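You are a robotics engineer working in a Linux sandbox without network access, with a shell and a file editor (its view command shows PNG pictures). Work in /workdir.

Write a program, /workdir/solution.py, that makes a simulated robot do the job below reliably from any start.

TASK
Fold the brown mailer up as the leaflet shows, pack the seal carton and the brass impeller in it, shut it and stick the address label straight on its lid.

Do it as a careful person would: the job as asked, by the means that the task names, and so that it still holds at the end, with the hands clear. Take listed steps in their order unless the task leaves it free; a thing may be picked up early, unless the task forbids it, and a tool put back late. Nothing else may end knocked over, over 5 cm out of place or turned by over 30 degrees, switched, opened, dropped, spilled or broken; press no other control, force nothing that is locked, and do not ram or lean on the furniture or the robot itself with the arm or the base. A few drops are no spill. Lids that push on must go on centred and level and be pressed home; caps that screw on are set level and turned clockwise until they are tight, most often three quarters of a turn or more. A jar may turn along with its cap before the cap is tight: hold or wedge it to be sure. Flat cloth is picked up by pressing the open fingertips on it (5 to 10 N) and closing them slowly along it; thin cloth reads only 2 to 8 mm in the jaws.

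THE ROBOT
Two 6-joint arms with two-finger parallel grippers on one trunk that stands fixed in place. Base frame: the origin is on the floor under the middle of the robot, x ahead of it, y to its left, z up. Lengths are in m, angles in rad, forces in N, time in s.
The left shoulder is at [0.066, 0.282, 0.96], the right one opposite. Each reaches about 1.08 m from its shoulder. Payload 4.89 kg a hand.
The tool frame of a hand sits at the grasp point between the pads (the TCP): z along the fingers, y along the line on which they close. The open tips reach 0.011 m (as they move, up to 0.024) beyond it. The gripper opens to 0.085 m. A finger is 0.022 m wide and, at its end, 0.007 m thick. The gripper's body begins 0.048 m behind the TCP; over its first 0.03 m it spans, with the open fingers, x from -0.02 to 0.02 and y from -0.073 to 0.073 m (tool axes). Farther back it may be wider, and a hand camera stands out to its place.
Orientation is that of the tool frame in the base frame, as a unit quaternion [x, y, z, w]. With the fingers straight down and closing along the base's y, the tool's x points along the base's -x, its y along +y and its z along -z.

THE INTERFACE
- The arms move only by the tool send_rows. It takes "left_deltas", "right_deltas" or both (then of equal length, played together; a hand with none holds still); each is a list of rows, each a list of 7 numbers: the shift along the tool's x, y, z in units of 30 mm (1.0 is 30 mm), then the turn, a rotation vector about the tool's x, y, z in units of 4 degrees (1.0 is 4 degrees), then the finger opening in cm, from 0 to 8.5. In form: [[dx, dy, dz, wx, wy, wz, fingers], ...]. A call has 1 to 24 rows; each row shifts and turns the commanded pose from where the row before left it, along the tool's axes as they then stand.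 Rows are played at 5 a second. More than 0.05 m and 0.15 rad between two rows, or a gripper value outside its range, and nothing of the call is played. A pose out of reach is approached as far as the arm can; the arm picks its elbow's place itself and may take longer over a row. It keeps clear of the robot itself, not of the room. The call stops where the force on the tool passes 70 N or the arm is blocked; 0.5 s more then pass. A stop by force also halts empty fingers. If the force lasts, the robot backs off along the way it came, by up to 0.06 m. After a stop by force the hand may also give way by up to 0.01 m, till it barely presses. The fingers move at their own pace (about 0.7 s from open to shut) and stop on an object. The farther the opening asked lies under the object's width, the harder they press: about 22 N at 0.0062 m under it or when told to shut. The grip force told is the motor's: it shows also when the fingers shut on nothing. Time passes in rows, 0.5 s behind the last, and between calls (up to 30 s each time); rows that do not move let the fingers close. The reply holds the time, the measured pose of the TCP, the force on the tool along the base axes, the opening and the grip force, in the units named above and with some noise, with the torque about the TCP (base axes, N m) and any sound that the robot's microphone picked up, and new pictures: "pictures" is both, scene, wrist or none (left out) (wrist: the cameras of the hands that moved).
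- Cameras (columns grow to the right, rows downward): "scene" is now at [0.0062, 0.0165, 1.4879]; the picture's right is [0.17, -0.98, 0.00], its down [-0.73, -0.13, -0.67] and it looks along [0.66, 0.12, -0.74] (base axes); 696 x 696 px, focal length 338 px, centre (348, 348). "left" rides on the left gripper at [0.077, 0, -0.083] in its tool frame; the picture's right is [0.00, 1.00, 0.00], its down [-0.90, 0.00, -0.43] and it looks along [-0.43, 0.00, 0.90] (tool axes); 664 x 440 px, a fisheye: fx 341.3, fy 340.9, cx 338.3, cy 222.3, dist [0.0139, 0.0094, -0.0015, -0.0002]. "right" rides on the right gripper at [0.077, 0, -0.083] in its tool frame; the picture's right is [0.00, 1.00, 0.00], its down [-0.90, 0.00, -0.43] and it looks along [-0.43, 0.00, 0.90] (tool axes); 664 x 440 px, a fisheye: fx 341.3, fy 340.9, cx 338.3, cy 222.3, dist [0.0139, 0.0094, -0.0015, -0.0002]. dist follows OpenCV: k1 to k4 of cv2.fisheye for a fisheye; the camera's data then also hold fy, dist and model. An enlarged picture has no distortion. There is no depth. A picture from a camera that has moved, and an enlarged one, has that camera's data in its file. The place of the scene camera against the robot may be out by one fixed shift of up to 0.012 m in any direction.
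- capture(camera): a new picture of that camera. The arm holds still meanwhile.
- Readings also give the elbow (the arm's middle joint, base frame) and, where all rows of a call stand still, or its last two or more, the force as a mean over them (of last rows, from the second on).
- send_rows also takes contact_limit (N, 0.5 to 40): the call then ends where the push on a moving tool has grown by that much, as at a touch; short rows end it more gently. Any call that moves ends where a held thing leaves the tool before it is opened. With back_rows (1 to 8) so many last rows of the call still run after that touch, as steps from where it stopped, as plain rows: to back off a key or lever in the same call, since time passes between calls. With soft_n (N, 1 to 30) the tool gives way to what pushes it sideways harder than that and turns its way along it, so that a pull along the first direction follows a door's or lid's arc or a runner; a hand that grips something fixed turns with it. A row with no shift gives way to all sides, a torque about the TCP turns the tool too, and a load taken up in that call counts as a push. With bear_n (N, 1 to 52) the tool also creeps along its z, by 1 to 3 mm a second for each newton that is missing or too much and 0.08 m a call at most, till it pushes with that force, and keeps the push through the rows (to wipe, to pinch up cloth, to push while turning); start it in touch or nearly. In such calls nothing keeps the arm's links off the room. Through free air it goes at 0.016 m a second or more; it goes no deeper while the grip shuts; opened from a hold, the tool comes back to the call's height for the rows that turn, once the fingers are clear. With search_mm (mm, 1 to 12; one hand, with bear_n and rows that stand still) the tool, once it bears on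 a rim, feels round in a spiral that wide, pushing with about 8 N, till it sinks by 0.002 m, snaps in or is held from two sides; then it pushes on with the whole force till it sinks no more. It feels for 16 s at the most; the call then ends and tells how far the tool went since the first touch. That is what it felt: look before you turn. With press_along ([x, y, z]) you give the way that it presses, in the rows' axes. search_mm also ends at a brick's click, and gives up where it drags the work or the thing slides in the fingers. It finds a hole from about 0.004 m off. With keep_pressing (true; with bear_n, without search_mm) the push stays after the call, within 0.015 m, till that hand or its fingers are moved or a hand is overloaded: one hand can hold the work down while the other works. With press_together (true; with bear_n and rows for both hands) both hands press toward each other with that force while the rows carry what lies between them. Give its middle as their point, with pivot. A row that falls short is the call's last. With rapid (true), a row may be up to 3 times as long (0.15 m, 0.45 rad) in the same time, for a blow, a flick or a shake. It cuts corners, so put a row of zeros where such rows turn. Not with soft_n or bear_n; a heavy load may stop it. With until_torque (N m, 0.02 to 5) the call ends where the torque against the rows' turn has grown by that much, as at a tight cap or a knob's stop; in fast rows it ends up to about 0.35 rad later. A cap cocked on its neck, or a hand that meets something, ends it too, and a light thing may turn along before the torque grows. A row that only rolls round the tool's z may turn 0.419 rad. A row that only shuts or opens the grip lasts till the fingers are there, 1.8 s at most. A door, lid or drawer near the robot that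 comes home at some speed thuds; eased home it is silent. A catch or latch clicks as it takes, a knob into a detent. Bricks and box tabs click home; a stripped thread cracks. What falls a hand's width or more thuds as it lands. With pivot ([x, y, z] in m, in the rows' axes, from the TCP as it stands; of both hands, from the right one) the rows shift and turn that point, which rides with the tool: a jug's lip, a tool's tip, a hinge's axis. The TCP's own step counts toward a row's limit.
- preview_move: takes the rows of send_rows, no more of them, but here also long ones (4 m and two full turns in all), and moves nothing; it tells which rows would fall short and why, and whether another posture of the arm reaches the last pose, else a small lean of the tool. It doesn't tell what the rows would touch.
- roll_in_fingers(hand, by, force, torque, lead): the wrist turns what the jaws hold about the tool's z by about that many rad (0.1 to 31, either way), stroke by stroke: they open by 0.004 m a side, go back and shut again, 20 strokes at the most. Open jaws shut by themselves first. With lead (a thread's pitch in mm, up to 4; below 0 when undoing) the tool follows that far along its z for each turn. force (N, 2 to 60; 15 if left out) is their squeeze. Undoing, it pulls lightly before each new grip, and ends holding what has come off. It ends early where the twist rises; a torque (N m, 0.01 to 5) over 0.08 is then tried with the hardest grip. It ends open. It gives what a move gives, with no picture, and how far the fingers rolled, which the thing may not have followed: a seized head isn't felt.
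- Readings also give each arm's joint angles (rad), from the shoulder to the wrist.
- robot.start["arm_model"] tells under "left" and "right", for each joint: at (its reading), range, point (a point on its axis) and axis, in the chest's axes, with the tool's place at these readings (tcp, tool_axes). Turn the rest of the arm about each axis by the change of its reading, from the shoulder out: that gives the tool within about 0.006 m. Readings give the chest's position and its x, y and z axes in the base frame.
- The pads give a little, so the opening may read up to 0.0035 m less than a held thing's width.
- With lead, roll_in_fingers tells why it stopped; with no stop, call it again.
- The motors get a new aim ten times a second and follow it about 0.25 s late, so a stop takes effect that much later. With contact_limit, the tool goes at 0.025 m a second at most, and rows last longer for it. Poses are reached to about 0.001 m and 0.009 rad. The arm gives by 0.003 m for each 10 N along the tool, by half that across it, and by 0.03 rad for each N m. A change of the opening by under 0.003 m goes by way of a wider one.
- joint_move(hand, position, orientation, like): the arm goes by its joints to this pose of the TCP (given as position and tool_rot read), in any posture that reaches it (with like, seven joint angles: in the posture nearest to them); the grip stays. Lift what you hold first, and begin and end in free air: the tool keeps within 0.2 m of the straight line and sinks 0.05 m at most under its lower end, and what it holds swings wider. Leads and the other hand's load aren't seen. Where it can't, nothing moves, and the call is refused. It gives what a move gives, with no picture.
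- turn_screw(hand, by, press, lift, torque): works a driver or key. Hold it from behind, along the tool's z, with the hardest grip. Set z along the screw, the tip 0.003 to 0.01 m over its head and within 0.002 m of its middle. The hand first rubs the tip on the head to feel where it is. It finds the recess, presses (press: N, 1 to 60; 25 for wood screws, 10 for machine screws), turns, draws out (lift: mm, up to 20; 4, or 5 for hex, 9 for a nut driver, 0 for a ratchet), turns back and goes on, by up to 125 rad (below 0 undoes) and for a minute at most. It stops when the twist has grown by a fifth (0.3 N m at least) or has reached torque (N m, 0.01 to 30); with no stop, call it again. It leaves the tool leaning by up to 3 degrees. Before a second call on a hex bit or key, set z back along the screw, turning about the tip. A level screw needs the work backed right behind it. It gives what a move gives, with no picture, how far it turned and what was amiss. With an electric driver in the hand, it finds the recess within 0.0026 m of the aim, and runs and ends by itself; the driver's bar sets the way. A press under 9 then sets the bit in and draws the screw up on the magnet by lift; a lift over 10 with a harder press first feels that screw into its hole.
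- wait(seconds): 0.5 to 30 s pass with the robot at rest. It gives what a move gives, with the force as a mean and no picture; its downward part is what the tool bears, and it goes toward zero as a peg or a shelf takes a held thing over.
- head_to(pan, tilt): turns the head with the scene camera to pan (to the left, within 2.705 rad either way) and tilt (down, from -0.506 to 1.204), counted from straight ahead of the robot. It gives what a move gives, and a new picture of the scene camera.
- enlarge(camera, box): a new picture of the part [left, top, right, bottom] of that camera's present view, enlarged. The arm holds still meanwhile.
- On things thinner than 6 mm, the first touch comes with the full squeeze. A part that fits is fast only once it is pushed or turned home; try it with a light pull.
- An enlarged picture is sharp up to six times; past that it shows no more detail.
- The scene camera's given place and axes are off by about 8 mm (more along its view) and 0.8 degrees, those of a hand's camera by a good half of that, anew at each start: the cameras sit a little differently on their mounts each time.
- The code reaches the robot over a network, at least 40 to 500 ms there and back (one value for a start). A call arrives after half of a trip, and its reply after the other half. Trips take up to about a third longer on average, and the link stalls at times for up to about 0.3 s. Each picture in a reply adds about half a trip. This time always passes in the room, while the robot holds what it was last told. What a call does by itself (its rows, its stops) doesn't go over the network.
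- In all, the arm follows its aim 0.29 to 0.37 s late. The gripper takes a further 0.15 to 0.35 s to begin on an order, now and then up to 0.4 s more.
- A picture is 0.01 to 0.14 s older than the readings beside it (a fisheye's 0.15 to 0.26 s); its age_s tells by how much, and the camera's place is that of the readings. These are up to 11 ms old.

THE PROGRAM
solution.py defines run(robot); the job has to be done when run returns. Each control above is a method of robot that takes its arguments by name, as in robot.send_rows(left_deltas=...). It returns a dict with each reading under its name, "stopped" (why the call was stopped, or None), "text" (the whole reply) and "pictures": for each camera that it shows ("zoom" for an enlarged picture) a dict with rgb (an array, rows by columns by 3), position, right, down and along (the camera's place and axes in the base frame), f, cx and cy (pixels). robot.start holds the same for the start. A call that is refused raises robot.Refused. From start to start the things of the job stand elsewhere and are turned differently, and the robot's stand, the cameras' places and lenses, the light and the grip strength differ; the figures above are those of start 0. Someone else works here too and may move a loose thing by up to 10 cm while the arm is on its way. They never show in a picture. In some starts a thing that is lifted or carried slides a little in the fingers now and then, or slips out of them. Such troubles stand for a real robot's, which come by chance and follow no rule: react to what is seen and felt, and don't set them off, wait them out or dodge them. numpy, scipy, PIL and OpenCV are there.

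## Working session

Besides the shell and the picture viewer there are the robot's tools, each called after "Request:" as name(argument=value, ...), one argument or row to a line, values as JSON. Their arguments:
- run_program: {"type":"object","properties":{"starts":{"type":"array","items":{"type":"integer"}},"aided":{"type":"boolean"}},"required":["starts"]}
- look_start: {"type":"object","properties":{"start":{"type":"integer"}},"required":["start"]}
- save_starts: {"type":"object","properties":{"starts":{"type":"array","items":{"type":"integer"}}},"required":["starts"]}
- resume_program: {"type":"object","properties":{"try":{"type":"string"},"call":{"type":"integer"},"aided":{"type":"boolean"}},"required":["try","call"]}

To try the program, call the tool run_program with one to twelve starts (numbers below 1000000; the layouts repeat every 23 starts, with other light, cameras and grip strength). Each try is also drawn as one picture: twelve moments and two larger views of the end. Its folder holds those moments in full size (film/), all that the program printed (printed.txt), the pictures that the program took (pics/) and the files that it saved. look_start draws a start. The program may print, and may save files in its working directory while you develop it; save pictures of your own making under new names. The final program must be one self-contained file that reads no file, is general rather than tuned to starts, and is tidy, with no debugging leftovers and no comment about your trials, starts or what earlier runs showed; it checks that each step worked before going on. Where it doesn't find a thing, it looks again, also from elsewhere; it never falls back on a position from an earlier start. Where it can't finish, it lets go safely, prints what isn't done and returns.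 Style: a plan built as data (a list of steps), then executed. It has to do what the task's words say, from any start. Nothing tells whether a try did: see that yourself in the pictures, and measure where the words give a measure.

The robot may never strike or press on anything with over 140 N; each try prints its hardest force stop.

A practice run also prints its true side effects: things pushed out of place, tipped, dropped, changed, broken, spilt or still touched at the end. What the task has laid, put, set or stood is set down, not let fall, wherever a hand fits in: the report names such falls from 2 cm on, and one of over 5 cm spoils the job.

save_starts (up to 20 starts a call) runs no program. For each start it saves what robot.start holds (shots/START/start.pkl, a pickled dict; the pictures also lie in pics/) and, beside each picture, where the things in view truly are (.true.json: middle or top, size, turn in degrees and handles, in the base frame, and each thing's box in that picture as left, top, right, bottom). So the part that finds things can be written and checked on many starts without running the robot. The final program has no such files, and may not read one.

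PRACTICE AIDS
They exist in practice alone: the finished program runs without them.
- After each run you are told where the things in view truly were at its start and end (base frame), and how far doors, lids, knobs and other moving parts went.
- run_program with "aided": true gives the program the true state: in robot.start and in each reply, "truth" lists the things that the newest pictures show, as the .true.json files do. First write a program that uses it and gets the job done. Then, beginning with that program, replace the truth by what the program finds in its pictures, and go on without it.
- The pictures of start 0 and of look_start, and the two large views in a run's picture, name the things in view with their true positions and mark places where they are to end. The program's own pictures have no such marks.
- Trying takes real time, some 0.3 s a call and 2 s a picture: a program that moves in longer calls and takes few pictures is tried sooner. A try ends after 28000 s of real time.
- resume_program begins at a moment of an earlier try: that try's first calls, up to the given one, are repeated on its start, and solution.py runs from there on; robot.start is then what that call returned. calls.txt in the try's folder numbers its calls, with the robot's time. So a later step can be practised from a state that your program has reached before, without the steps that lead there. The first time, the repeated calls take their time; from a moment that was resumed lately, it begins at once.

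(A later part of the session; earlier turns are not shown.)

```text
truly, at the end (base frame, m): brown mailer middle [0.744, 0.118, 0.741], turned -89.0 degrees; address label middle [0.744, 0.097, 0.804], turned -89.0 degrees; label feeder middle [0.783, 0.487, 0.777], turned -101.0 degrees; brown mailer left wall top middle [0.743, 0.208, 0.804], turned to 90.7 degrees (shut 90.0, open 0.0); brown mailer right wall top middle [0.745, 0.027, 0.805], turned to 90.0 degrees (shut 90.0, open 0.0); brown mailer right front ear middle [0.713, 0.027, 0.772], turned to 89.5 degrees (shut 90.0, open 0.0); brown mailer left outer wall middle [0.743, 0.211, 0.773], turned to 89.6 degrees (shut 90.0, open 0.0); brown mailer right outer wall middle [0.745, 0.024, 0.773], turned to 89.6 degrees (shut 90.0, open 0.0); brown mailer left inner wall middle [0.743, 0.204, 0.773], turned to 88.6 degrees (shut 90.0, open 0.0); brown mailer left lid wing middle [0.744, 0.199, 0.779], turned to 91.3 degrees (shut 90.0, open 0.0); brown mailer right inner wall middle [0.745, 0.031, 0.774], turned to 89.3 degrees (shut 90.0, open 0.0); brown mailer right lid wing middle [0.746, 0.037, 0.779], turned to 93.3 degrees (shut 90.0, open 0.0); scrap tray middle [0.78, -0.42, 0.755], turned -90.0 degrees; brown mailer lid middle [0.744, 0.118, 0.802], turned to 91.5 degrees (shut 90.0, open 0.0); brown mailer front wall middle [0.687, 0.117, 0.773], turned to 89.0 degrees (shut 90.0, open 0.0); brown mailer tuck flap middle [0.69, 0.117, 0.772], turned to 88.1 degrees (shut 90.0, open 0.0)
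truly, parts that move: brown mailer left inner wall turns from 90 (shut) to 0 (open) degrees: 0 at the start, 0 to 109.4 on the way, 88.6 at the end; brown mailer left wall top turns from 90 (shut) to 0 (open) degrees: 0 at the start, 0 to 92 on the way, 90.7 at the end; brown mailer left outer wall turns from 90 (shut) to 0 (open) degrees: -0 at the start, -0 to 90.4 on the way, 89.6 at the end; brown mailer left back ear turns from 90 (shut) to 0 (open) degrees: 0 at the start, -18.1 to 151.7 on the way, 89.5 at the end; brown mailer left front ear turns from 90 (shut) to 0 (open) degrees: -0 at the start, -1 to 155.8 on the way, 89.5 at the end; brown mailer left lid wing turns from 90 (shut) to 0 (open) degrees: 0 at the start, -2.1 to 167.3 on the way, 91.3 at the end; brown mailer back wall turns from 90 (shut) to 0 (open) degrees: -0 at the start, -0.7 to 142.9 on the way, 90.9 at the end; brown mailer lid turns from 90 (shut) to 0 (open) degrees: -0 at the start, -1.7 to 91.5 on the way, 91.5 at the end
The mailer is folded, packed, shut and labelled.

start 57: the program ran to its end; ended at 611 s after 296 calls; force stops 0; side effects: none; picture: runs/061_start57/film.png
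truly, at the start (base frame, m): brown mailer middle [0.725, 0.133, 0.741], turned -55.0 degrees; seal carton middle [0.802, -0.185, 0.749], turned 27.0 degrees; brown mailer inside top [0.728, 0.135, 0.743], turned -55.0 degrees; brass impeller middle [0.66, -0.09, 0.749], turned 131.0 degrees; address label middle [0.823, 0.49, 0.815], turned -95.0 degrees; brown mailer left inner wall middle [0.613, 0.291, 0.741], turned to 0.0 degrees (shut 90.0, open 0.0); brown mailer left wall top middle [0.633, 0.263, 0.741], turned to 0.0 degrees (shut 90.0, open 0.0); brown mailer left back ear middle [0.73, 0.276, 0.741], turned to 0.0 degrees (shut 90.0, open 0.0); brown mailer left outer wall middle [0.653, 0.235, 0.741], turned to -0.0 degrees (shut 90.0, open 0.0); brown mailer left lid wing middle [0.807, 0.319, 0.741], turned to 0.0 degrees (shut 90.0, open 0.0); label feeder middle [0.858, 0.487, 0.777], turned -95.0 degrees; brown mailer left front ear middle [0.588, 0.177, 0.741], turned to -0.0 degrees (shut 90.0, open 0.0); brown mailer right front ear middle [0.72, -0.011, 0.741], turned to -0.0 degrees (shut 90.0, open 0.0); brown mailer back wall middle [0.797, 0.183, 0.741], turned to -0.0 degrees (shut 90.0, open 0.0); brown mailer right inner wall middle [0.836, -0.026, 0.741], turned to 0.0 degrees (shut 90.0, open 0.0); brown mailer front wall middle [0.653, 0.082, 0.741], turned to 0.0 degrees (shut 90.0, open 0.0)
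truly, at the end (base frame, m): brown mailer middle [0.68, 0.065, 0.741], turned -91.0 degrees; address label middle [0.677, 0.048, 0.804], turned -91.0 degrees; brown mailer right wall top middle [0.679, -0.025, 0.804], turned to 90.7 degrees (shut 90.0, open 0.0); brown mailer left wall top middle [0.681, 0.155, 0.804], turned to 92.1 degrees (shut 90.0, open 0.0); brown mailer right outer wall middle [0.678, -0.028, 0.773], turned to 89.6 degrees (shut 90.0, open 0.0); brown mailer left outer wall middle [0.681, 0.159, 0.773], turned to 89.6 degrees (shut 90.0, open 0.0); brown mailer right inner wall middle [0.679, -0.021, 0.773], turned to 88.6 degrees (shut 90.0, open 0.0); brown mailer right lid wing middle [0.68, -0.015, 0.779], turned to 94.8 degrees (shut 90.0, open 0.0); brown mailer left inner wall middle [0.681, 0.152, 0.773], turned to 87.2 degrees (shut 90.0, open 0.0); brown mailer left lid wing middle [0.682, 0.146, 0.779], turned to 93.4 degrees (shut 90.0, open 0.0); scrap tray middle [0.73, -0.42, 0.755], turned -90.0 degrees; label feeder middle [0.858, 0.487, 0.777], turned -95.0 degrees; brown mailer lid middle [0.681, 0.065, 0.802], turned to 91.9 degrees (shut 90.0, open 0.0); brown mailer front wall middle [0.623, 0.066, 0.773], turned to 89.0 degrees (shut 90.0, open 0.0); brown mailer tuck flap middle [0.626, 0.066, 0.772], turned to 87.6 degrees (shut 90.0, open 0.0); brown mailer back wall middle [0.736, 0.064, 0.773], turned to 90.5 degrees (shut 90.0, open 0.0)
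truly, parts that move: brown mailer left inner wall turns from 90 (shut) to 0 (open) degrees: 0 at the start, 0 to 106.2 on the way, 87.2 at the end; brown mailer left wall top turns from 90 (shut) to 0 (open) degrees: 0 at the start, 0 to 93 on the way, 92.1 at the end; brown mailer left back ear turns from 90 (shut) to 0 (open) degrees: 0 at the start, -17.2 to 146.8 on the way, 89.5 at the end; brown mailer left outer wall turns from 90 (shut) to 0 (open) degrees: -0 at the start, -0 to 90.4 on the way, 89.6 at the end; brown mailer left lid wing turns from 90 (shut) to 0 (open) degrees: 0 at the start, -0.9 to 170.6 on the way, 93.4 at the end; brown mailer left front ear turns from 90 (shut) to 0 (open) degrees: -0 at the start, -0 to 159.6 on the way, 89.5 at the end; brown mailer right front ear turns from 90 (shut) to 0 (open) degrees: -0 at the start, -0 to 161.6 on the way, 89.5 at the end; brown mailer back wall turns from 90 (shut) to 0 (open) degrees: -0 at the start, -0.9 to 142.6 on the way, 90.5 at the end
The mailer is folded, packed, shut and labelled.

start 58: the program ran to its end; ended at 562 s after 283 calls; force stops 0; side effects: none; picture: runs/061_start58/film.png
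truly, at the start (base frame, m): brown mailer middle [0.741, -0.012, 0.741], turned -84.0 degrees; seal carton middle [0.832, -0.348, 0.749], turned -5.0 degrees; brown mailer inside top [0.745, -0.012, 0.743], turned -84.0 degrees; brass impeller middle [0.912, -0.222, 0.749], turned 125.0 degrees; address label middle [0.89, 0.386, 0.815], turned -94.0 degrees; brown mailer left inner wall middle [0.722, 0.181, 0.741], turned to 0.0 degrees (shut 90.0, open 0.0); brown mailer left wall top middle [0.725, 0.147, 0.741], turned to 0.0 degrees (shut 90.0, open 0.0); brown mailer left front ear middle [0.643, 0.094, 0.741], turned to -0.0 degrees (shut 90.0, open 0.0); brown mailer left outer wall middle [0.729, 0.112, 0.741], turned to -0.0 degrees (shut 90.0, open 0.0); brown mailer right front ear middle [0.666, -0.135, 0.741], turned to -0.0 degrees (shut 90.0, open 0.0); brown mailer right inner wall middle [0.76, -0.205, 0.741], turned to 0.0 degrees (shut 90.0, open 0.0); brown mailer left back ear middle [0.816, 0.111, 0.741], turned to 0.0 degrees (shut 90.0, open 0.0); brown mailer right wall top middle [0.756, -0.171, 0.741], turned to 0.0 degrees (shut 90.0, open 0.0); brown mailer front wall middle [0.654, -0.021, 0.741], turned to -0.0 degrees (shut 90.0, open 0.0); brown mailer right outer wall middle [0.753, -0.137, 0.741], turned to -0.0 degrees (shut 90.0, open 0.0); scrap tray middle [0.78, -0.52, 0.755], turned -90.0 degrees
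truly, at the end (base frame, m): brown mailer middle [0.74, 0.025, 0.741], turned -90.0 degrees; address label middle [0.742, 0.007, 0.804], turned -90.0 degrees; brown mailer left wall top middle [0.739, 0.115, 0.804], turned to 92.1 degrees (shut 90.0, open 0.0); brown mailer right wall top middle [0.74, -0.065, 0.804], turned to 91.2 degrees (shut 90.0, open 0.0); brown mailer left outer wall middle [0.739, 0.119, 0.773], turned to 89.6 degrees (shut 90.0, open 0.0); brown mailer right outer wall middle [0.74, -0.069, 0.773], turned to 89.6 degrees (shut 90.0, open 0.0); brown mailer left inner wall middle [0.739, 0.111, 0.773], turned to 87.3 degrees (shut 90.0, open 0.0); brown mailer right inner wall middle [0.74, -0.061, 0.773], turned to 88.2 degrees (shut 90.0, open 0.0); brown mailer left lid wing middle [0.74, 0.106, 0.779], turned to 93.6 degrees (shut 90.0, open 0.0); brown mailer right lid wing middle [0.742, -0.056, 0.779], turned to 91.6 degrees (shut 90.0, open 0.0); label feeder middle [0.926, 0.384, 0.777], turned -94.0 degrees; brown mailer lid middle [0.74, 0.025, 0.802], turned to 91.8 degrees (shut 90.0, open 0.0); scrap tray middle [0.78, -0.52, 0.755], turned -90.0 degrees; brown mailer front wall middle [0.682, 0.024, 0.773], turned to 89.0 degrees (shut 90.0, open 0.0); brown mailer tuck flap middle [0.686, 0.024, 0.772], turned to 87.7 degrees (shut 90.0, open 0.0); brown mailer back wall middle [0.796, 0.025, 0.773], turned to 90.6 degrees (shut 90.0, open 0.0)
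truly, parts that move: brown mailer left inner wall turns from 90 (shut) to 0 (open) degrees: 0 at the start, 0 to 106.6 on the way, 87.3 at the end; brown mailer left wall top turns from 90 (shut) to 0 (open) degrees: 0 at the start, 0 to 93.2 on the way, 92.1 at the end; brown mailer left front ear turns from 90 (shut) to 0 (open) degrees: -0 at the start, -0.1 to 156.6 on the way, 89.5 at the end; brown mailer left outer wall turns from 90 (shut) to 0 (open) degrees: -0 at the start, -0 to 90.4 on the way, 89.6 at the end; brown mailer right front ear turns from 90 (shut) to 0 (open) degrees: -0 at the start, -0.1 to 156.7 on the way, 89.5 at the end; brown mailer right inner wall turns from 90 (shut) to 0 (open) degrees: 0 at the start, 0 to 122.3 on the way, 88.2 at the end; brown mailer left back ear turns from 90 (shut) to 0 (open) degrees: 0 at the start, -17.5 to 149.5 on the way, 89.5 at the end; brown mailer right wall top turns from 90 (shut) to 0 (open) degrees: 0 at the start, 0 to 92.6 on the way, 91.2 at the end
The mailer is folded, packed, shut and labelled.

start 59: the program ran to its end; ended at 630 s after 299 calls; force stops 0; side effects: none; picture: runs/061_start59/film.png
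truly, at the start (base frame, m): brown mailer middle [0.827, 0.165, 0.741], turned 139.0 degrees; seal carton middle [0.842, -0.195, 0.749], turned 149.0 degrees; brown mailer inside top [0.824, 0.162, 0.743], turned 139.0 degrees; brass impeller middle [0.948, -0.096, 0.749], turned 114.0 degrees; address label middle [0.898, 0.437, 0.815], turned -68.0 degrees; brown mailer right inner wall middle [0.68, 0.291, 0.741], turned to 0.0 degrees (shut 90.0, open 0.0); brown mailer right wall top middle [0.706, 0.269, 0.741], turned to 0.0 degrees (shut 90.0, open 0.0); brown mailer tuck flap middle [0.66, -0.03, 0.741], turned to -0.0 degrees (shut 90.0, open 0.0); brown mailer right outer wall middle [0.732, 0.246, 0.741], turned to -0.0 degrees (shut 90.0, open 0.0); brown mailer right back ear middle [0.683, 0.174, 0.741], turned to 0.0 degrees (shut 90.0, open 0.0); brown mailer right lid wing middle [0.633, 0.101, 0.741], turned to 0.0 degrees (shut 90.0, open 0.0); brown mailer right front ear middle [0.796, 0.305, 0.741], turned to -0.0 degrees (shut 90.0, open 0.0); brown mailer lid middle [0.714, 0.032, 0.741], turned to -0.0 degrees (shut 90.0, open 0.0)
truly, at the end (base frame, m): brown mailer middle [0.734, 0.062, 0.741], turned -91.0 degrees; address label middle [0.735, 0.045, 0.804], turned -91.0 degrees; brown mailer right wall top middle [0.733, -0.028, 0.804], turned to 90.7 degrees (shut 90.0, open 0.0); brown mailer left wall top middle [0.736, 0.153, 0.804], turned to 91.3 degrees (shut 90.0, open 0.0); brown mailer right front ear middle [0.701, -0.027, 0.772], turned to 89.5 degrees (shut 90.0, open 0.0); brown mailer left outer wall middle [0.736, 0.156, 0.773], turned to 89.6 degrees (shut 90.0, open 0.0); brown mailer right outer wall middle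 [0.733, -0.031, 0.773], turned to 89.6 degrees (shut 90.0, open 0.0); brown mailer left inner wall middle [0.736, 0.149, 0.773], turned to 88.0 degrees (shut 90.0, open 0.0); brown mailer right inner wall middle [0.733, -0.024, 0.773], turned to 88.7 degrees (shut 90.0, open 0.0); brown mailer left lid wing middle [0.737, 0.143, 0.779], turned to 92.5 degrees (shut 90.0, open 0.0); brown mailer right lid wing middle [0.735, -0.019, 0.779], turned to 92.4 degrees (shut 90.0, open 0.0); scrap tray middle [0.78, -0.42, 0.755], turned -90.0 degrees; label feeder middle [0.931, 0.451, 0.777], turned -68.0 degrees; brown mailer lid middle [0.735, 0.062, 0.802], turned to 91.8 degrees (shut 90.0, open 0.0); brown mailer front wall middle [0.677, 0.063, 0.773], turned to 89.0 degrees (shut 90.0, open 0.0); brown mailer tuck flap middle [0.681, 0.063, 0.772], turned to 87.7 degrees (shut 90.0, open 0.0)
truly, parts that move: brown mailer right inner wall turns from 90 (shut) to 0 (open) degrees: 0 at the start, 0 to 120.4 on the way, 88.7 at the end; brown mailer right wall top turns from 90 (shut) to 0 (open) degrees: 0 at the start, 0 to 92.1 on the way, 90.7 at the end; brown mailer tuck flap turns from 90 (shut) to 0 (open) degrees: -0 at the start, -0 to 117.2 on the way, 87.7 at the end; brown mailer right outer wall turns from 90 (shut) to 0 (open) degrees: -0 at the start, -0 to 90.4 on the way, 89.6 at the end; brown mailer right back ear turns from 90 (shut) to 0 (open) degrees: 0 at the start, -13.8 to 146.4 on the way, 89.5 at the end; brown mailer right lid wing turns from 90 (shut) to 0 (open) degrees: 0 at the start, 0 to 170.6 on the way, 92.4 at the end; brown mailer right front ear turns from 90 (shut) to 0 (open) degrees: -0 at the start, -0 to 160 on the way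, 89.5 at the end; brown mailer lid turns from 90 (shut) to 0 (open) degrees: -0 at the start, -1.4 to 91.8 on the way, 91.8 at the end
The mailer is folded, packed, shut and labelled.

start 60: the program ran to its end; ended at 641 s after 274 calls; force stops 0; side effects: none; picture: runs/061_start60/film.png
truly, at the start (base frame, m): brown mailer middle [0.763, 0.099, 0.741], turned -108.0 degrees; seal carton middle [0.73, -0.261, 0.749], turned 135.0 degrees; brown mailer inside top [0.766, 0.098, 0.743], turned -108.0 degrees; brass impeller middle [0.88, -0.184, 0.749], turned -67.0 degrees; address label middle [0.773, 0.44, 0.815], turned -66.0 degrees; brown mailer right inner wall middle [0.704, -0.086, 0.741], turned to 0.0 degrees (shut 90.0, open 0.0); brown mailer left front ear middle [0.715, 0.235, 0.741], turned to -0.0 degrees (shut 90.0, open 0.0); brown mailer front wall middle [0.679, 0.126, 0.741], turned to 0.0 degrees (shut 90.0, open 0.0); scrap tray middle [0.78, -0.47, 0.755], turned -90.0 degrees; brown mailer right wall top middle [0.714, -0.053, 0.741], turned to 0.0 degrees (shut 90.0, open 0.0); brown mailer right outer wall middle [0.725, -0.02, 0.741], turned to -0.0 degrees (shut 90.0, open 0.0); brown mailer right front ear middle [0.645, 0.016, 0.741], turned to -0.0 degrees (shut 90.0, open 0.0); brown mailer left outer wall middle [0.8, 0.218, 0.741], turned to -0.0 degrees (shut 90.0, open 0.0); brown mailer right back ear middle [0.81, -0.037, 0.741], turned to 0.0 degrees (shut 90.0, open 0.0); brown mailer left wall top middle [0.811, 0.251, 0.741], turned to 0.0 degrees (shut 90.0, open 0.0); brown mailer left inner wall middle [0.821, 0.284, 0.741], turned to 0.0 degrees (shut 90.0, open 0.0)
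truly, at the end (base frame, m): brown mailer middle [0.735, 0.053, 0.741], turned -87.0 degrees; address label middle [0.737, 0.036, 0.804], turned -88.0 degrees; brown mailer right wall top middle [0.739, -0.037, 0.805], turned to 89.3 degrees (shut 90.0, open 0.0); brown mailer left wall top middle [0.731, 0.143, 0.804], turned to 90.9 degrees (shut 90.0, open 0.0); label feeder middle [0.805, 0.454, 0.777], turned -66.0 degrees; brown mailer left outer wall middle [0.73, 0.147, 0.773], turned to 89.6 degrees (shut 90.0, open 0.0); brown mailer right outer wall middle [0.739, -0.04, 0.773], turned to 89.6 degrees (shut 90.0, open 0.0); brown mailer right inner wall middle [0.739, -0.033, 0.774], turned to 90.1 degrees (shut 90.0, open 0.0); brown mailer left inner wall middle [0.731, 0.14, 0.773], turned to 88.4 degrees (shut 90.0, open 0.0); brown mailer left lid wing middle [0.732, 0.133, 0.779], turned to 95.7 degrees (shut 90.0, open 0.0); brown mailer right lid wing middle [0.739, -0.026, 0.779], turned to 95.7 degrees (shut 90.0, open 0.0); scrap tray middle [0.78, -0.47, 0.755], turned -90.0 degrees; brown mailer lid middle [0.735, 0.053, 0.802], turned to 91.4 degrees (shut 90.0, open 0.0); brown mailer front wall middle [0.678, 0.051, 0.773], turned to 89.0 degrees (shut 90.0, open 0.0); brown mailer tuck flap middle [0.681, 0.051, 0.772], turned to 88.1 degrees (shut 90.0, open 0.0); brown mailer back wall middle [0.791, 0.056, 0.773], turned to 91.0 degrees (shut 90.0, open 0.0)
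truly, parts that move: brown mailer right inner wall turns from 90 (shut) to 0 (open) degrees: 0 at the start, 0 to 119.9 on the way, 90.1 at the end; brown mailer left front ear turns from 90 (shut) to 0 (open) degrees: -0 at the start, -1 to 163.4 on the way, 89.5 at the end; brown mailer front wall turns from 90 (shut) to 0 (open) degrees: 0 at the start, -1.1 to 134.8 on the way, 89 at the end; brown mailer right wall top turns from 90 (shut) to 0 (open) degrees: 0 at the start, 0 to 90.7 on the way, 89.3 at the end; brown mailer right outer wall turns from 90 (shut) to 0 (open) degrees: -0 at the start, -0 to 90.4 on the way, 89.6 at the end; brown mailer right front ear turns from 90 (shut) to 0 (open) degrees: -0 at the start, -1 to 158.8 on the way, 89.5 at the end; brown mailer left outer wall turns from 90 (shut) to 0 (open) degrees: -0 at the start, -0 to 90.4 on the way, 89.6 at the end; brown mailer right back ear turns from 90 (shut) to 0 (open) degrees: 0 at the start, -17.3 to 150.4 on the way, 89.5 at the end
The mailer is folded, packed, shut and labelled.
```

View /workdir/runs/061_start22/film.png

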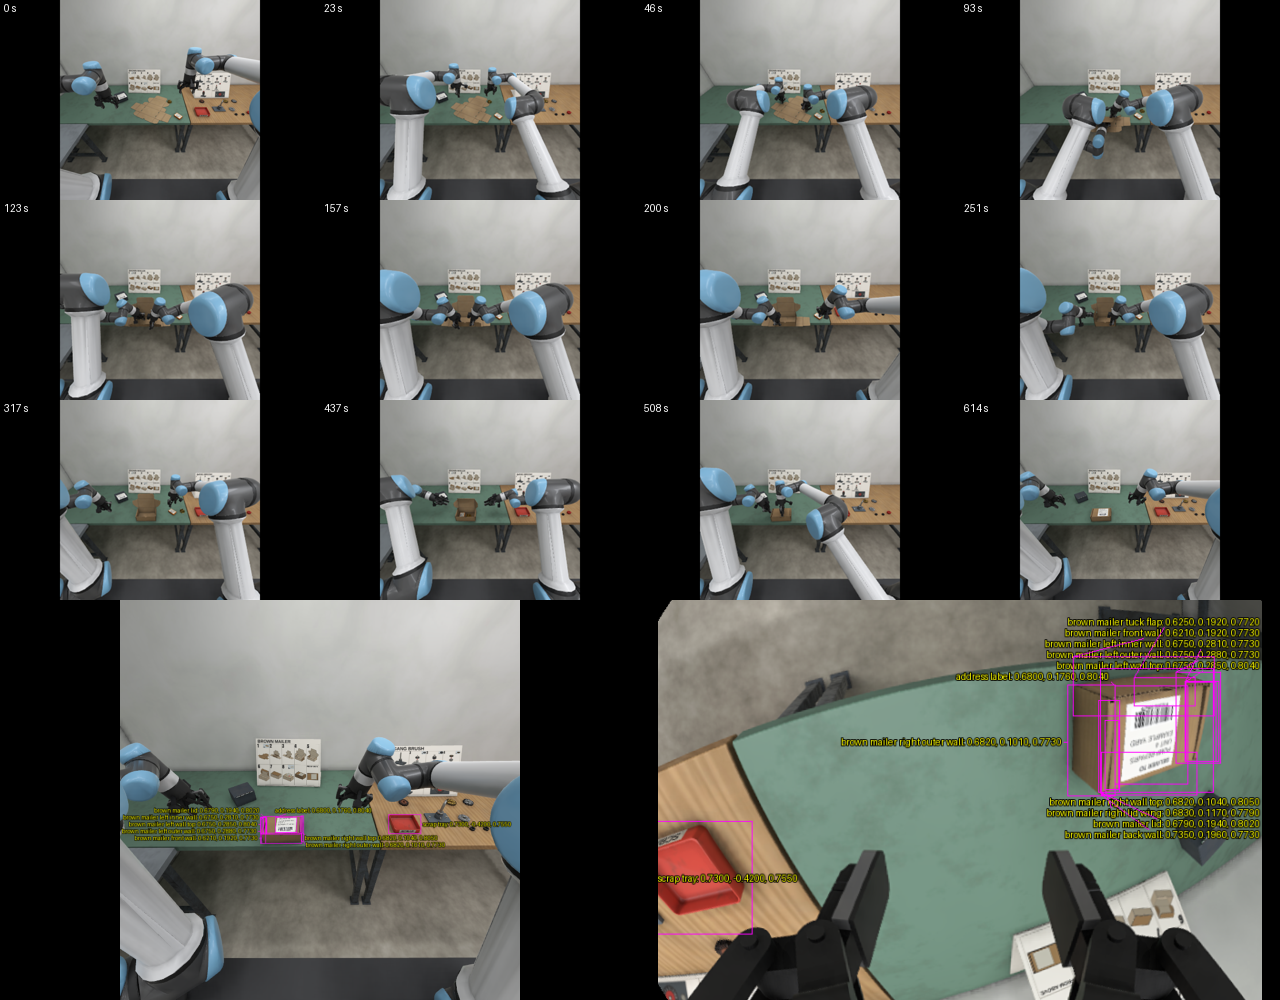

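```bash
cd /workdir && ls runs/061_start22 runs/061_start22/film && ls runs/061_start22/pics | grep png | tr '\n' ' ' && cat dev/mt.py && head -5 runs/061_start22/calls.txt
```

```text
runs/061_start22:
calls.txt
film
film.png
pics
printed.txt
solution.py

runs/061_start22/film:
00_0s.png
01_23s.png
02_46s.png
03_93s.png
04_123s.png
05_157s.png
06_200s.png
07_251s.png
08_317s.png
09_437s.png
10_508s.png
11_614s.png
000_left.png 000_right.png 000_scene.png 002_left.png 003_right.png 004_scene.png 006_left.png 007_right.png 008_scene.png 010_left.png 011_right.png 012_scene.png 013_zoom.png 016_right.png 027_right.png 031_zoom.png 038_zoom.png 041_zoom.png 060_zoom.png 068_zoom.png 076_zoom.png 086_zoom.png 094_zoom.png 104_zoom.png 109_zoom.png 122_zoom.png 129_zoom.png 142_zoom.png 146_zoom.png 152_zoom.png 158_zoom.png 160_right.png 164_zoom.png 167_right.png 169_zoom.png 172_right.png 178_zoom.png 186_right.png 188_zoom.png 194_right.png 196_zoom.png 199_right.png 205_zoom.png 213_right.png 215_zoom.png 231_zoom.png 243_zoom.png 249_zoom.png 256_zoom.png 257_scene.png 258_zoom.png 265_zoom.png 266_scene.png 267_zoom.png 284_zoom.png 285_right.png 287_left.png 289_left.png 309_zoom.png 310_zoom.png 343_zoom.png 344_right.png 345_zoom.png "montage of picture files"
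import sys,cv2,numpy as np,os
W=int(os.environ.get('W',400)); C=int(os.environ.get('C',4)); ims=[]
for f in sys.argv[1:]:
    im=cv2.imread(f); k=W/max(im.shape); im=cv2.resize(im,None,fx=k,fy=k,interpolation=cv2.INTER_AREA); ims.append(im); cv2.putText(im,os.path.basename(f)[:-4],(3,16),0,0.55,(0,255,255),2)
H=max(i.shape[0] for i in ims); C=min(C,len(ims)); out=np.zeros((H*-(-len(ims)//C),W*C,3),np.uint8)
for i,im in enumerate(ims): out[i//C*H:i//C*H+im.shape[0],i%C*W:i%C*W+im.shape[1]]=im
cv2.imwrite('/tmp/a.png',out)
1 3.9 s send_rows
2 4.1 s capture
3 4.3 s capture
4 4.6 s capture
5 8.1 s send_rows
```

```bash
cd /workdir && cat > dev/ends.py <<'EOF'
"pictures of the packed tray and the end for each start of a run"
import sys,glob,os,cv2,numpy as np
run=sys.argv[1]; starts=sys.argv[2:]
rows=[]
for s in starts:
    d=f'runs/{run}_start{s}/pics'; f=sorted(x for x in os.listdir(d) if x.endswith('.png'))
    rights=[x for x in f if 'right' in x]; 
    first_left_late=[x for x in f if 'left' in x and int(x[:3])>100][0]
    before=[x for x in rights if x<first_left_late]
    pick=[before[-2],rights[-1],f[-1]]
    ims=[]
    for p in pick:
        im=cv2.imread(f'{d}/{p}'); im=cv2.resize(im,None,fx=260/im.shape[0],fy=260/im.shape[0],interpolation=cv2.INTER_AREA)
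        cv2.putText(im,f'{s} {p[:-4]}',(3,16),0,0.55,(0,255,255),2); ims.append(im)
    rows.append(np.hstack(ims))
w=max(r.shape[1] for r in rows)
cv2.imwrite(os.environ.get('O','/tmp/a.png'),np.vstack([np.pad(r,((0,0),(0,w-r.shape[1]),(0,0))) for r in rows]))
EOF
O=/tmp/e1.png python3 dev/ends.py 061 20 21 22 54 55; O=/tmp/e2.png python3 dev/ends.py 061 56 57 58 59 60; cmp solution.py runs/061_start22/solution.py && echo same; for s in 20 21 22 54 55 56 57 58 59 60; do echo "$s: $(cat runs/061_start$s/printed.txt | tr '\n' ' ')"; done; cp solution.py bak_060/solution_final_061.py
```

```text
same
20: The mailer is folded, packed, shut and labelled. 
21: The mailer is folded, packed, shut and labelled. 
22: The mailer is folded, packed, shut and labelled. 
54: The mailer is folded, packed, shut and labelled. 
55: The mailer is folded, packed, shut and labelled. 
56: The mailer is folded, packed, shut and labelled. 
57: The mailer is folded, packed, shut and labelled. 
58: The mailer is folded, packed, shut and labelled. 
59: The mailer is folded, packed, shut and labelled. 
60: The mailer is folded, packed, shut and labelled. 
```

View /tmp/e1.png

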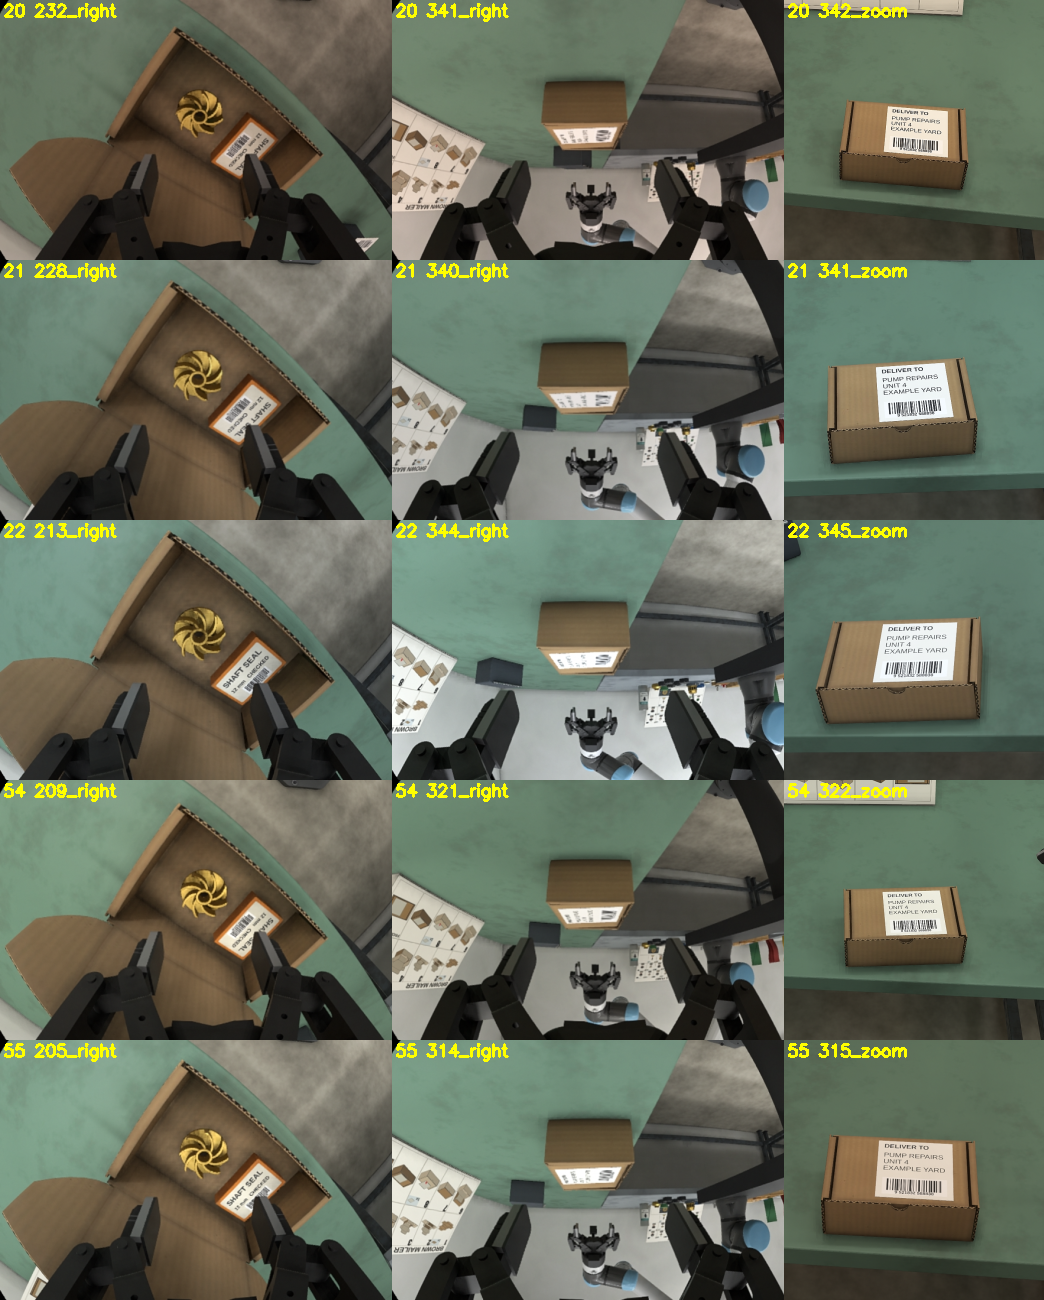

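View /tmp/e2.png

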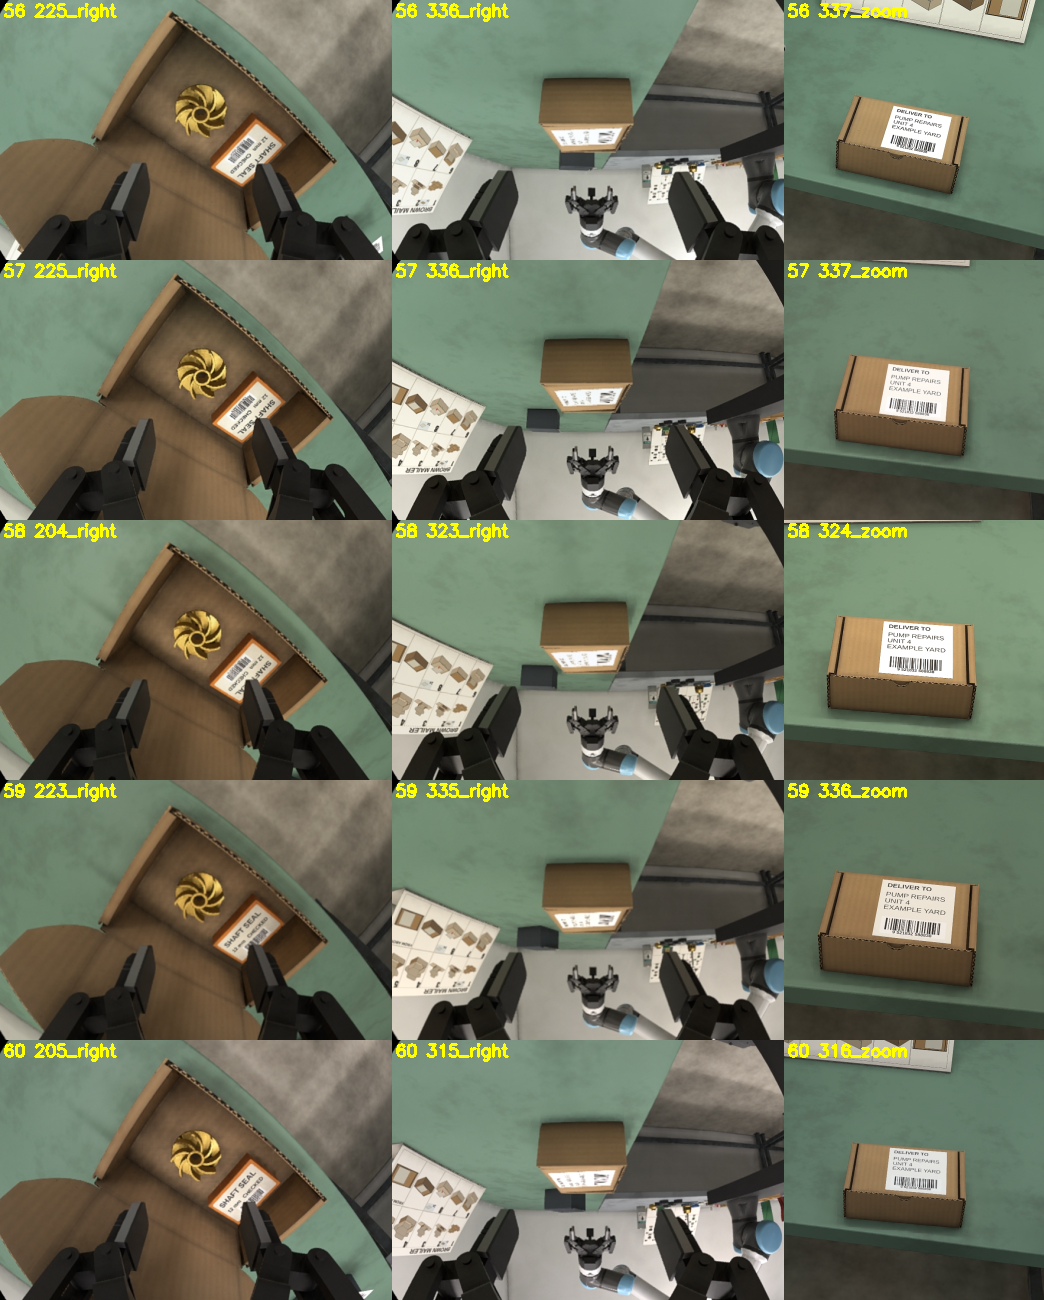

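```bash
cd /workdir && for s in 20 21 22 54 55 56 57 58 59 60; do echo "$s: $(ls runs/061_start$s/pics | grep png | sed 's/.png//; s/_zoom/z/; s/_right/R/; s/_left/L/; s/_scene/S/' | tail -n +14 | tr '\n' ' ')"; done; awk '{$1="";$2="";$3="";print}' runs/061_start*/calls.txt | sort | uniq -c; cat runs/061_start21/pics/228_right.json | head -30
```

```text
20: 016R 027R 031R 042R 047z 053z 056z 063z 066z 072z 074z 092z 100z 107z 117z 124z 133z 138z 154z 161z 174z 178z 184z 189z 191R 198z 205R 208z 214R 216z 218R 225z 232R 234z 251z 262z 268z 283z 284R 286L 288L 306z 307z 340z 341R 342z 
21: 019R 030R 035z 041z 044z 050z 053z 072z 080z 087z 097z 104z 114z 119z 140z 147z 168z 173z 179z 184z 186R 193z 202R 204z 210R 212z 215R 221z 228R 231z 247z 258z 265z 280z 281R 283L 285L 304z 305z 339z 340R 341z 
22: 016R 027R 031z 038z 041z 060z 068z 076z 086z 094z 104z 109z 122z 129z 142z 146z 152z 158z 160R 164z 167R 169z 172R 178z 186R 188z 194R 196z 199R 205z 213R 215z 231z 243z 249z 256z 257S 258z 265z 266S 267z 284z 285R 287L 289L 309z 310z 343z 344R 345z 
54: 016R 027R 031z 038z 041z 060z 068z 076z 086z 094z 104z 109z 130z 137z 150z 155z 161z 166z 168R 175z 183R 185z 191R 193z 196R 202z 209R 212z 228z 239z 246z 261z 262R 264L 266L 286z 287z 320z 321R 322z 
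55: 016R 027R 031z 037z 040z 059z 067z 075z 085z 093z 103z 108z 124z 131z 145z 150z 156z 161z 163R 170z 177R 180z 186R 188z 190R 197z 205R 207z 223z 234z 241z 256z 257R 259L 261L 279z 280z 313z 314R 315z 
56: 016R 026R 030R 041R 045z 051z 054z 060z 063z 081z 089z 096z 106z 113z 123z 128z 145z 152z 167z 171z 177z 182z 184R 191z 198R 201z 207R 209z 211R 218z 225R 227z 244z 255z 261z 277z 278R 280L 283L 302z 303z 335z 336R 337z 
57: 016R 023R 027R 038R 042z 049z 051z 058z 060z 079z 087z 095z 105z 112z 122z 127z 146z 153z 165z 170z 175z 181z 183R 190z 198R 200z 207R 209z 211R 218z 225R 227z 244z 245S 246z 257z 263z 278z 279R 281L 283L 301z 302z 335z 336R 337z 
58: 016R 027R 031z 038z 040z 060z 068z 076z 086z 094z 104z 109z 125z 132z 145z 150z 155z 161z 163R 170z 177R 180z 186R 188z 190R 197z 204R 207z 223z 234z 241z 257z 258R 260L 262L 265L 266z 268L 270L 288z 289z 322z 323R 324z 
59: 016R 027R 031z 037z 040z 047z 050z 056z 059z 076z 084z 091z 101z 108z 118z 122z 143z 150z 164z 169z 174z 180z 182R 188z 196R 198z 204R 207z 209R 215z 223R 225z 241z 252z 259z 274z 275R 277L 279L 299z 300z 334z 335R 336z 
60: 018R 029R 033z 040z 043z 062z 070z 078z 088z 096z 106z 111z 126z 133z 146z 150z 156z 162z 164R 170z 178R 180z 187R 189z 191R 198z 205R 207z 224z 235z 241z 257z 258R 260L 262L 280z 281z 314z 315R 316z 
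    214    capture
    322    enlarge
   2354    send_rows
     21    wait
{"position": [0.6224, -0.071, 0.9523], "right": [-0.6153, 0.7883, -0.0014], "down": [0.712, 0.5564, 0.4283], "along": [0.3383, 0.2626, -0.9037], "f": 341.3, "cx": 338.3, "cy": 222.3, "fy": 340.9, "dist": [0.0139, 0.0094, -0.0015, -0.0002], "model": "fisheye", "age_s": 0.228}
```

```bash
cd /workdir && P=runs/061_start; W=330 C=4 python3 dev/mt.py ${P}22/pics/{160_right,164_zoom,167_right,172_right}.png ${P}56/pics/{016,026,030,041}_right.png ${P}57/pics/{016,023,027,038}_right.png ${P}58/pics/{260,262,265,270}_left.png; grep -n "" runs/061_start22/calls.txt | sed -n 132,160p | cut -d: -f2 | tr '\n' ';'; echo; head -34 runs/061_start56/calls.txt | tail -22 | tr '\n' ';'; echo; head -34 runs/061_start57/calls.txt | tail -22 | tr '\n' ';'
```

```text
132 305.2 s send_rows;133 306.8 s send_rows;134 306.9 s enlarge;135 308.7 s send_rows;136 310.5 s send_rows;137 310.7 s capture;138 313.2 s send_rows;139 313.3 s enlarge;140 317.1 s send_rows;141 317.3 s capture;142 318.6 s send_rows;143 320.3 s send_rows;144 322.6 s send_rows;145 323.5 s send_rows;146 325.7 s send_rows;147 325.8 s enlarge;148 327.6 s send_rows;149 330.0 s send_rows;150 330.9 s send_rows;151 332.6 s send_rows;152 334.0 s send_rows;153 335.8 s send_rows;154 335.9 s capture;155 338.6 s send_rows;156 338.8 s enlarge;157 342.0 s send_rows;158 343.6 s send_rows;159 345.6 s send_rows;160 346.5 s send_rows;
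13 14.2 s enlarge;14 24.9 s send_rows;15 25.0 s capture;16 26.5 s send_rows;17 28.2 s send_rows;18 30.6 s send_rows;19 31.6 s send_rows;20 32.8 s send_rows;21 34.2 s send_rows;22 35.9 s send_rows;23 36.1 s capture;24 39.6 s send_rows;25 43.1 s send_rows;26 43.2 s capture;27 44.6 s send_rows;28 46.3 s send_rows;29 48.1 s send_rows;30 49.1 s send_rows;31 51.2 s send_rows;32 52.9 s send_rows;33 54.4 s send_rows;34 56.2 s send_rows;
13 13.8 s enlarge;14 24.6 s send_rows;15 24.7 s capture;16 26.1 s send_rows;17 27.8 s send_rows;18 29.5 s send_rows;19 30.9 s send_rows;20 32.7 s send_rows;21 32.9 s capture;22 36.6 s send_rows;23 39.9 s send_rows;24 40.1 s capture;25 41.5 s send_rows;26 43.1 s send_rows;27 45.4 s send_rows;28 46.5 s send_rows;29 48.1 s send_rows;30 49.8 s send_rows;31 51.2 s send_rows;32 53.1 s send_rows;33 53.2 s capture;34 56.5 s send_rows;
```

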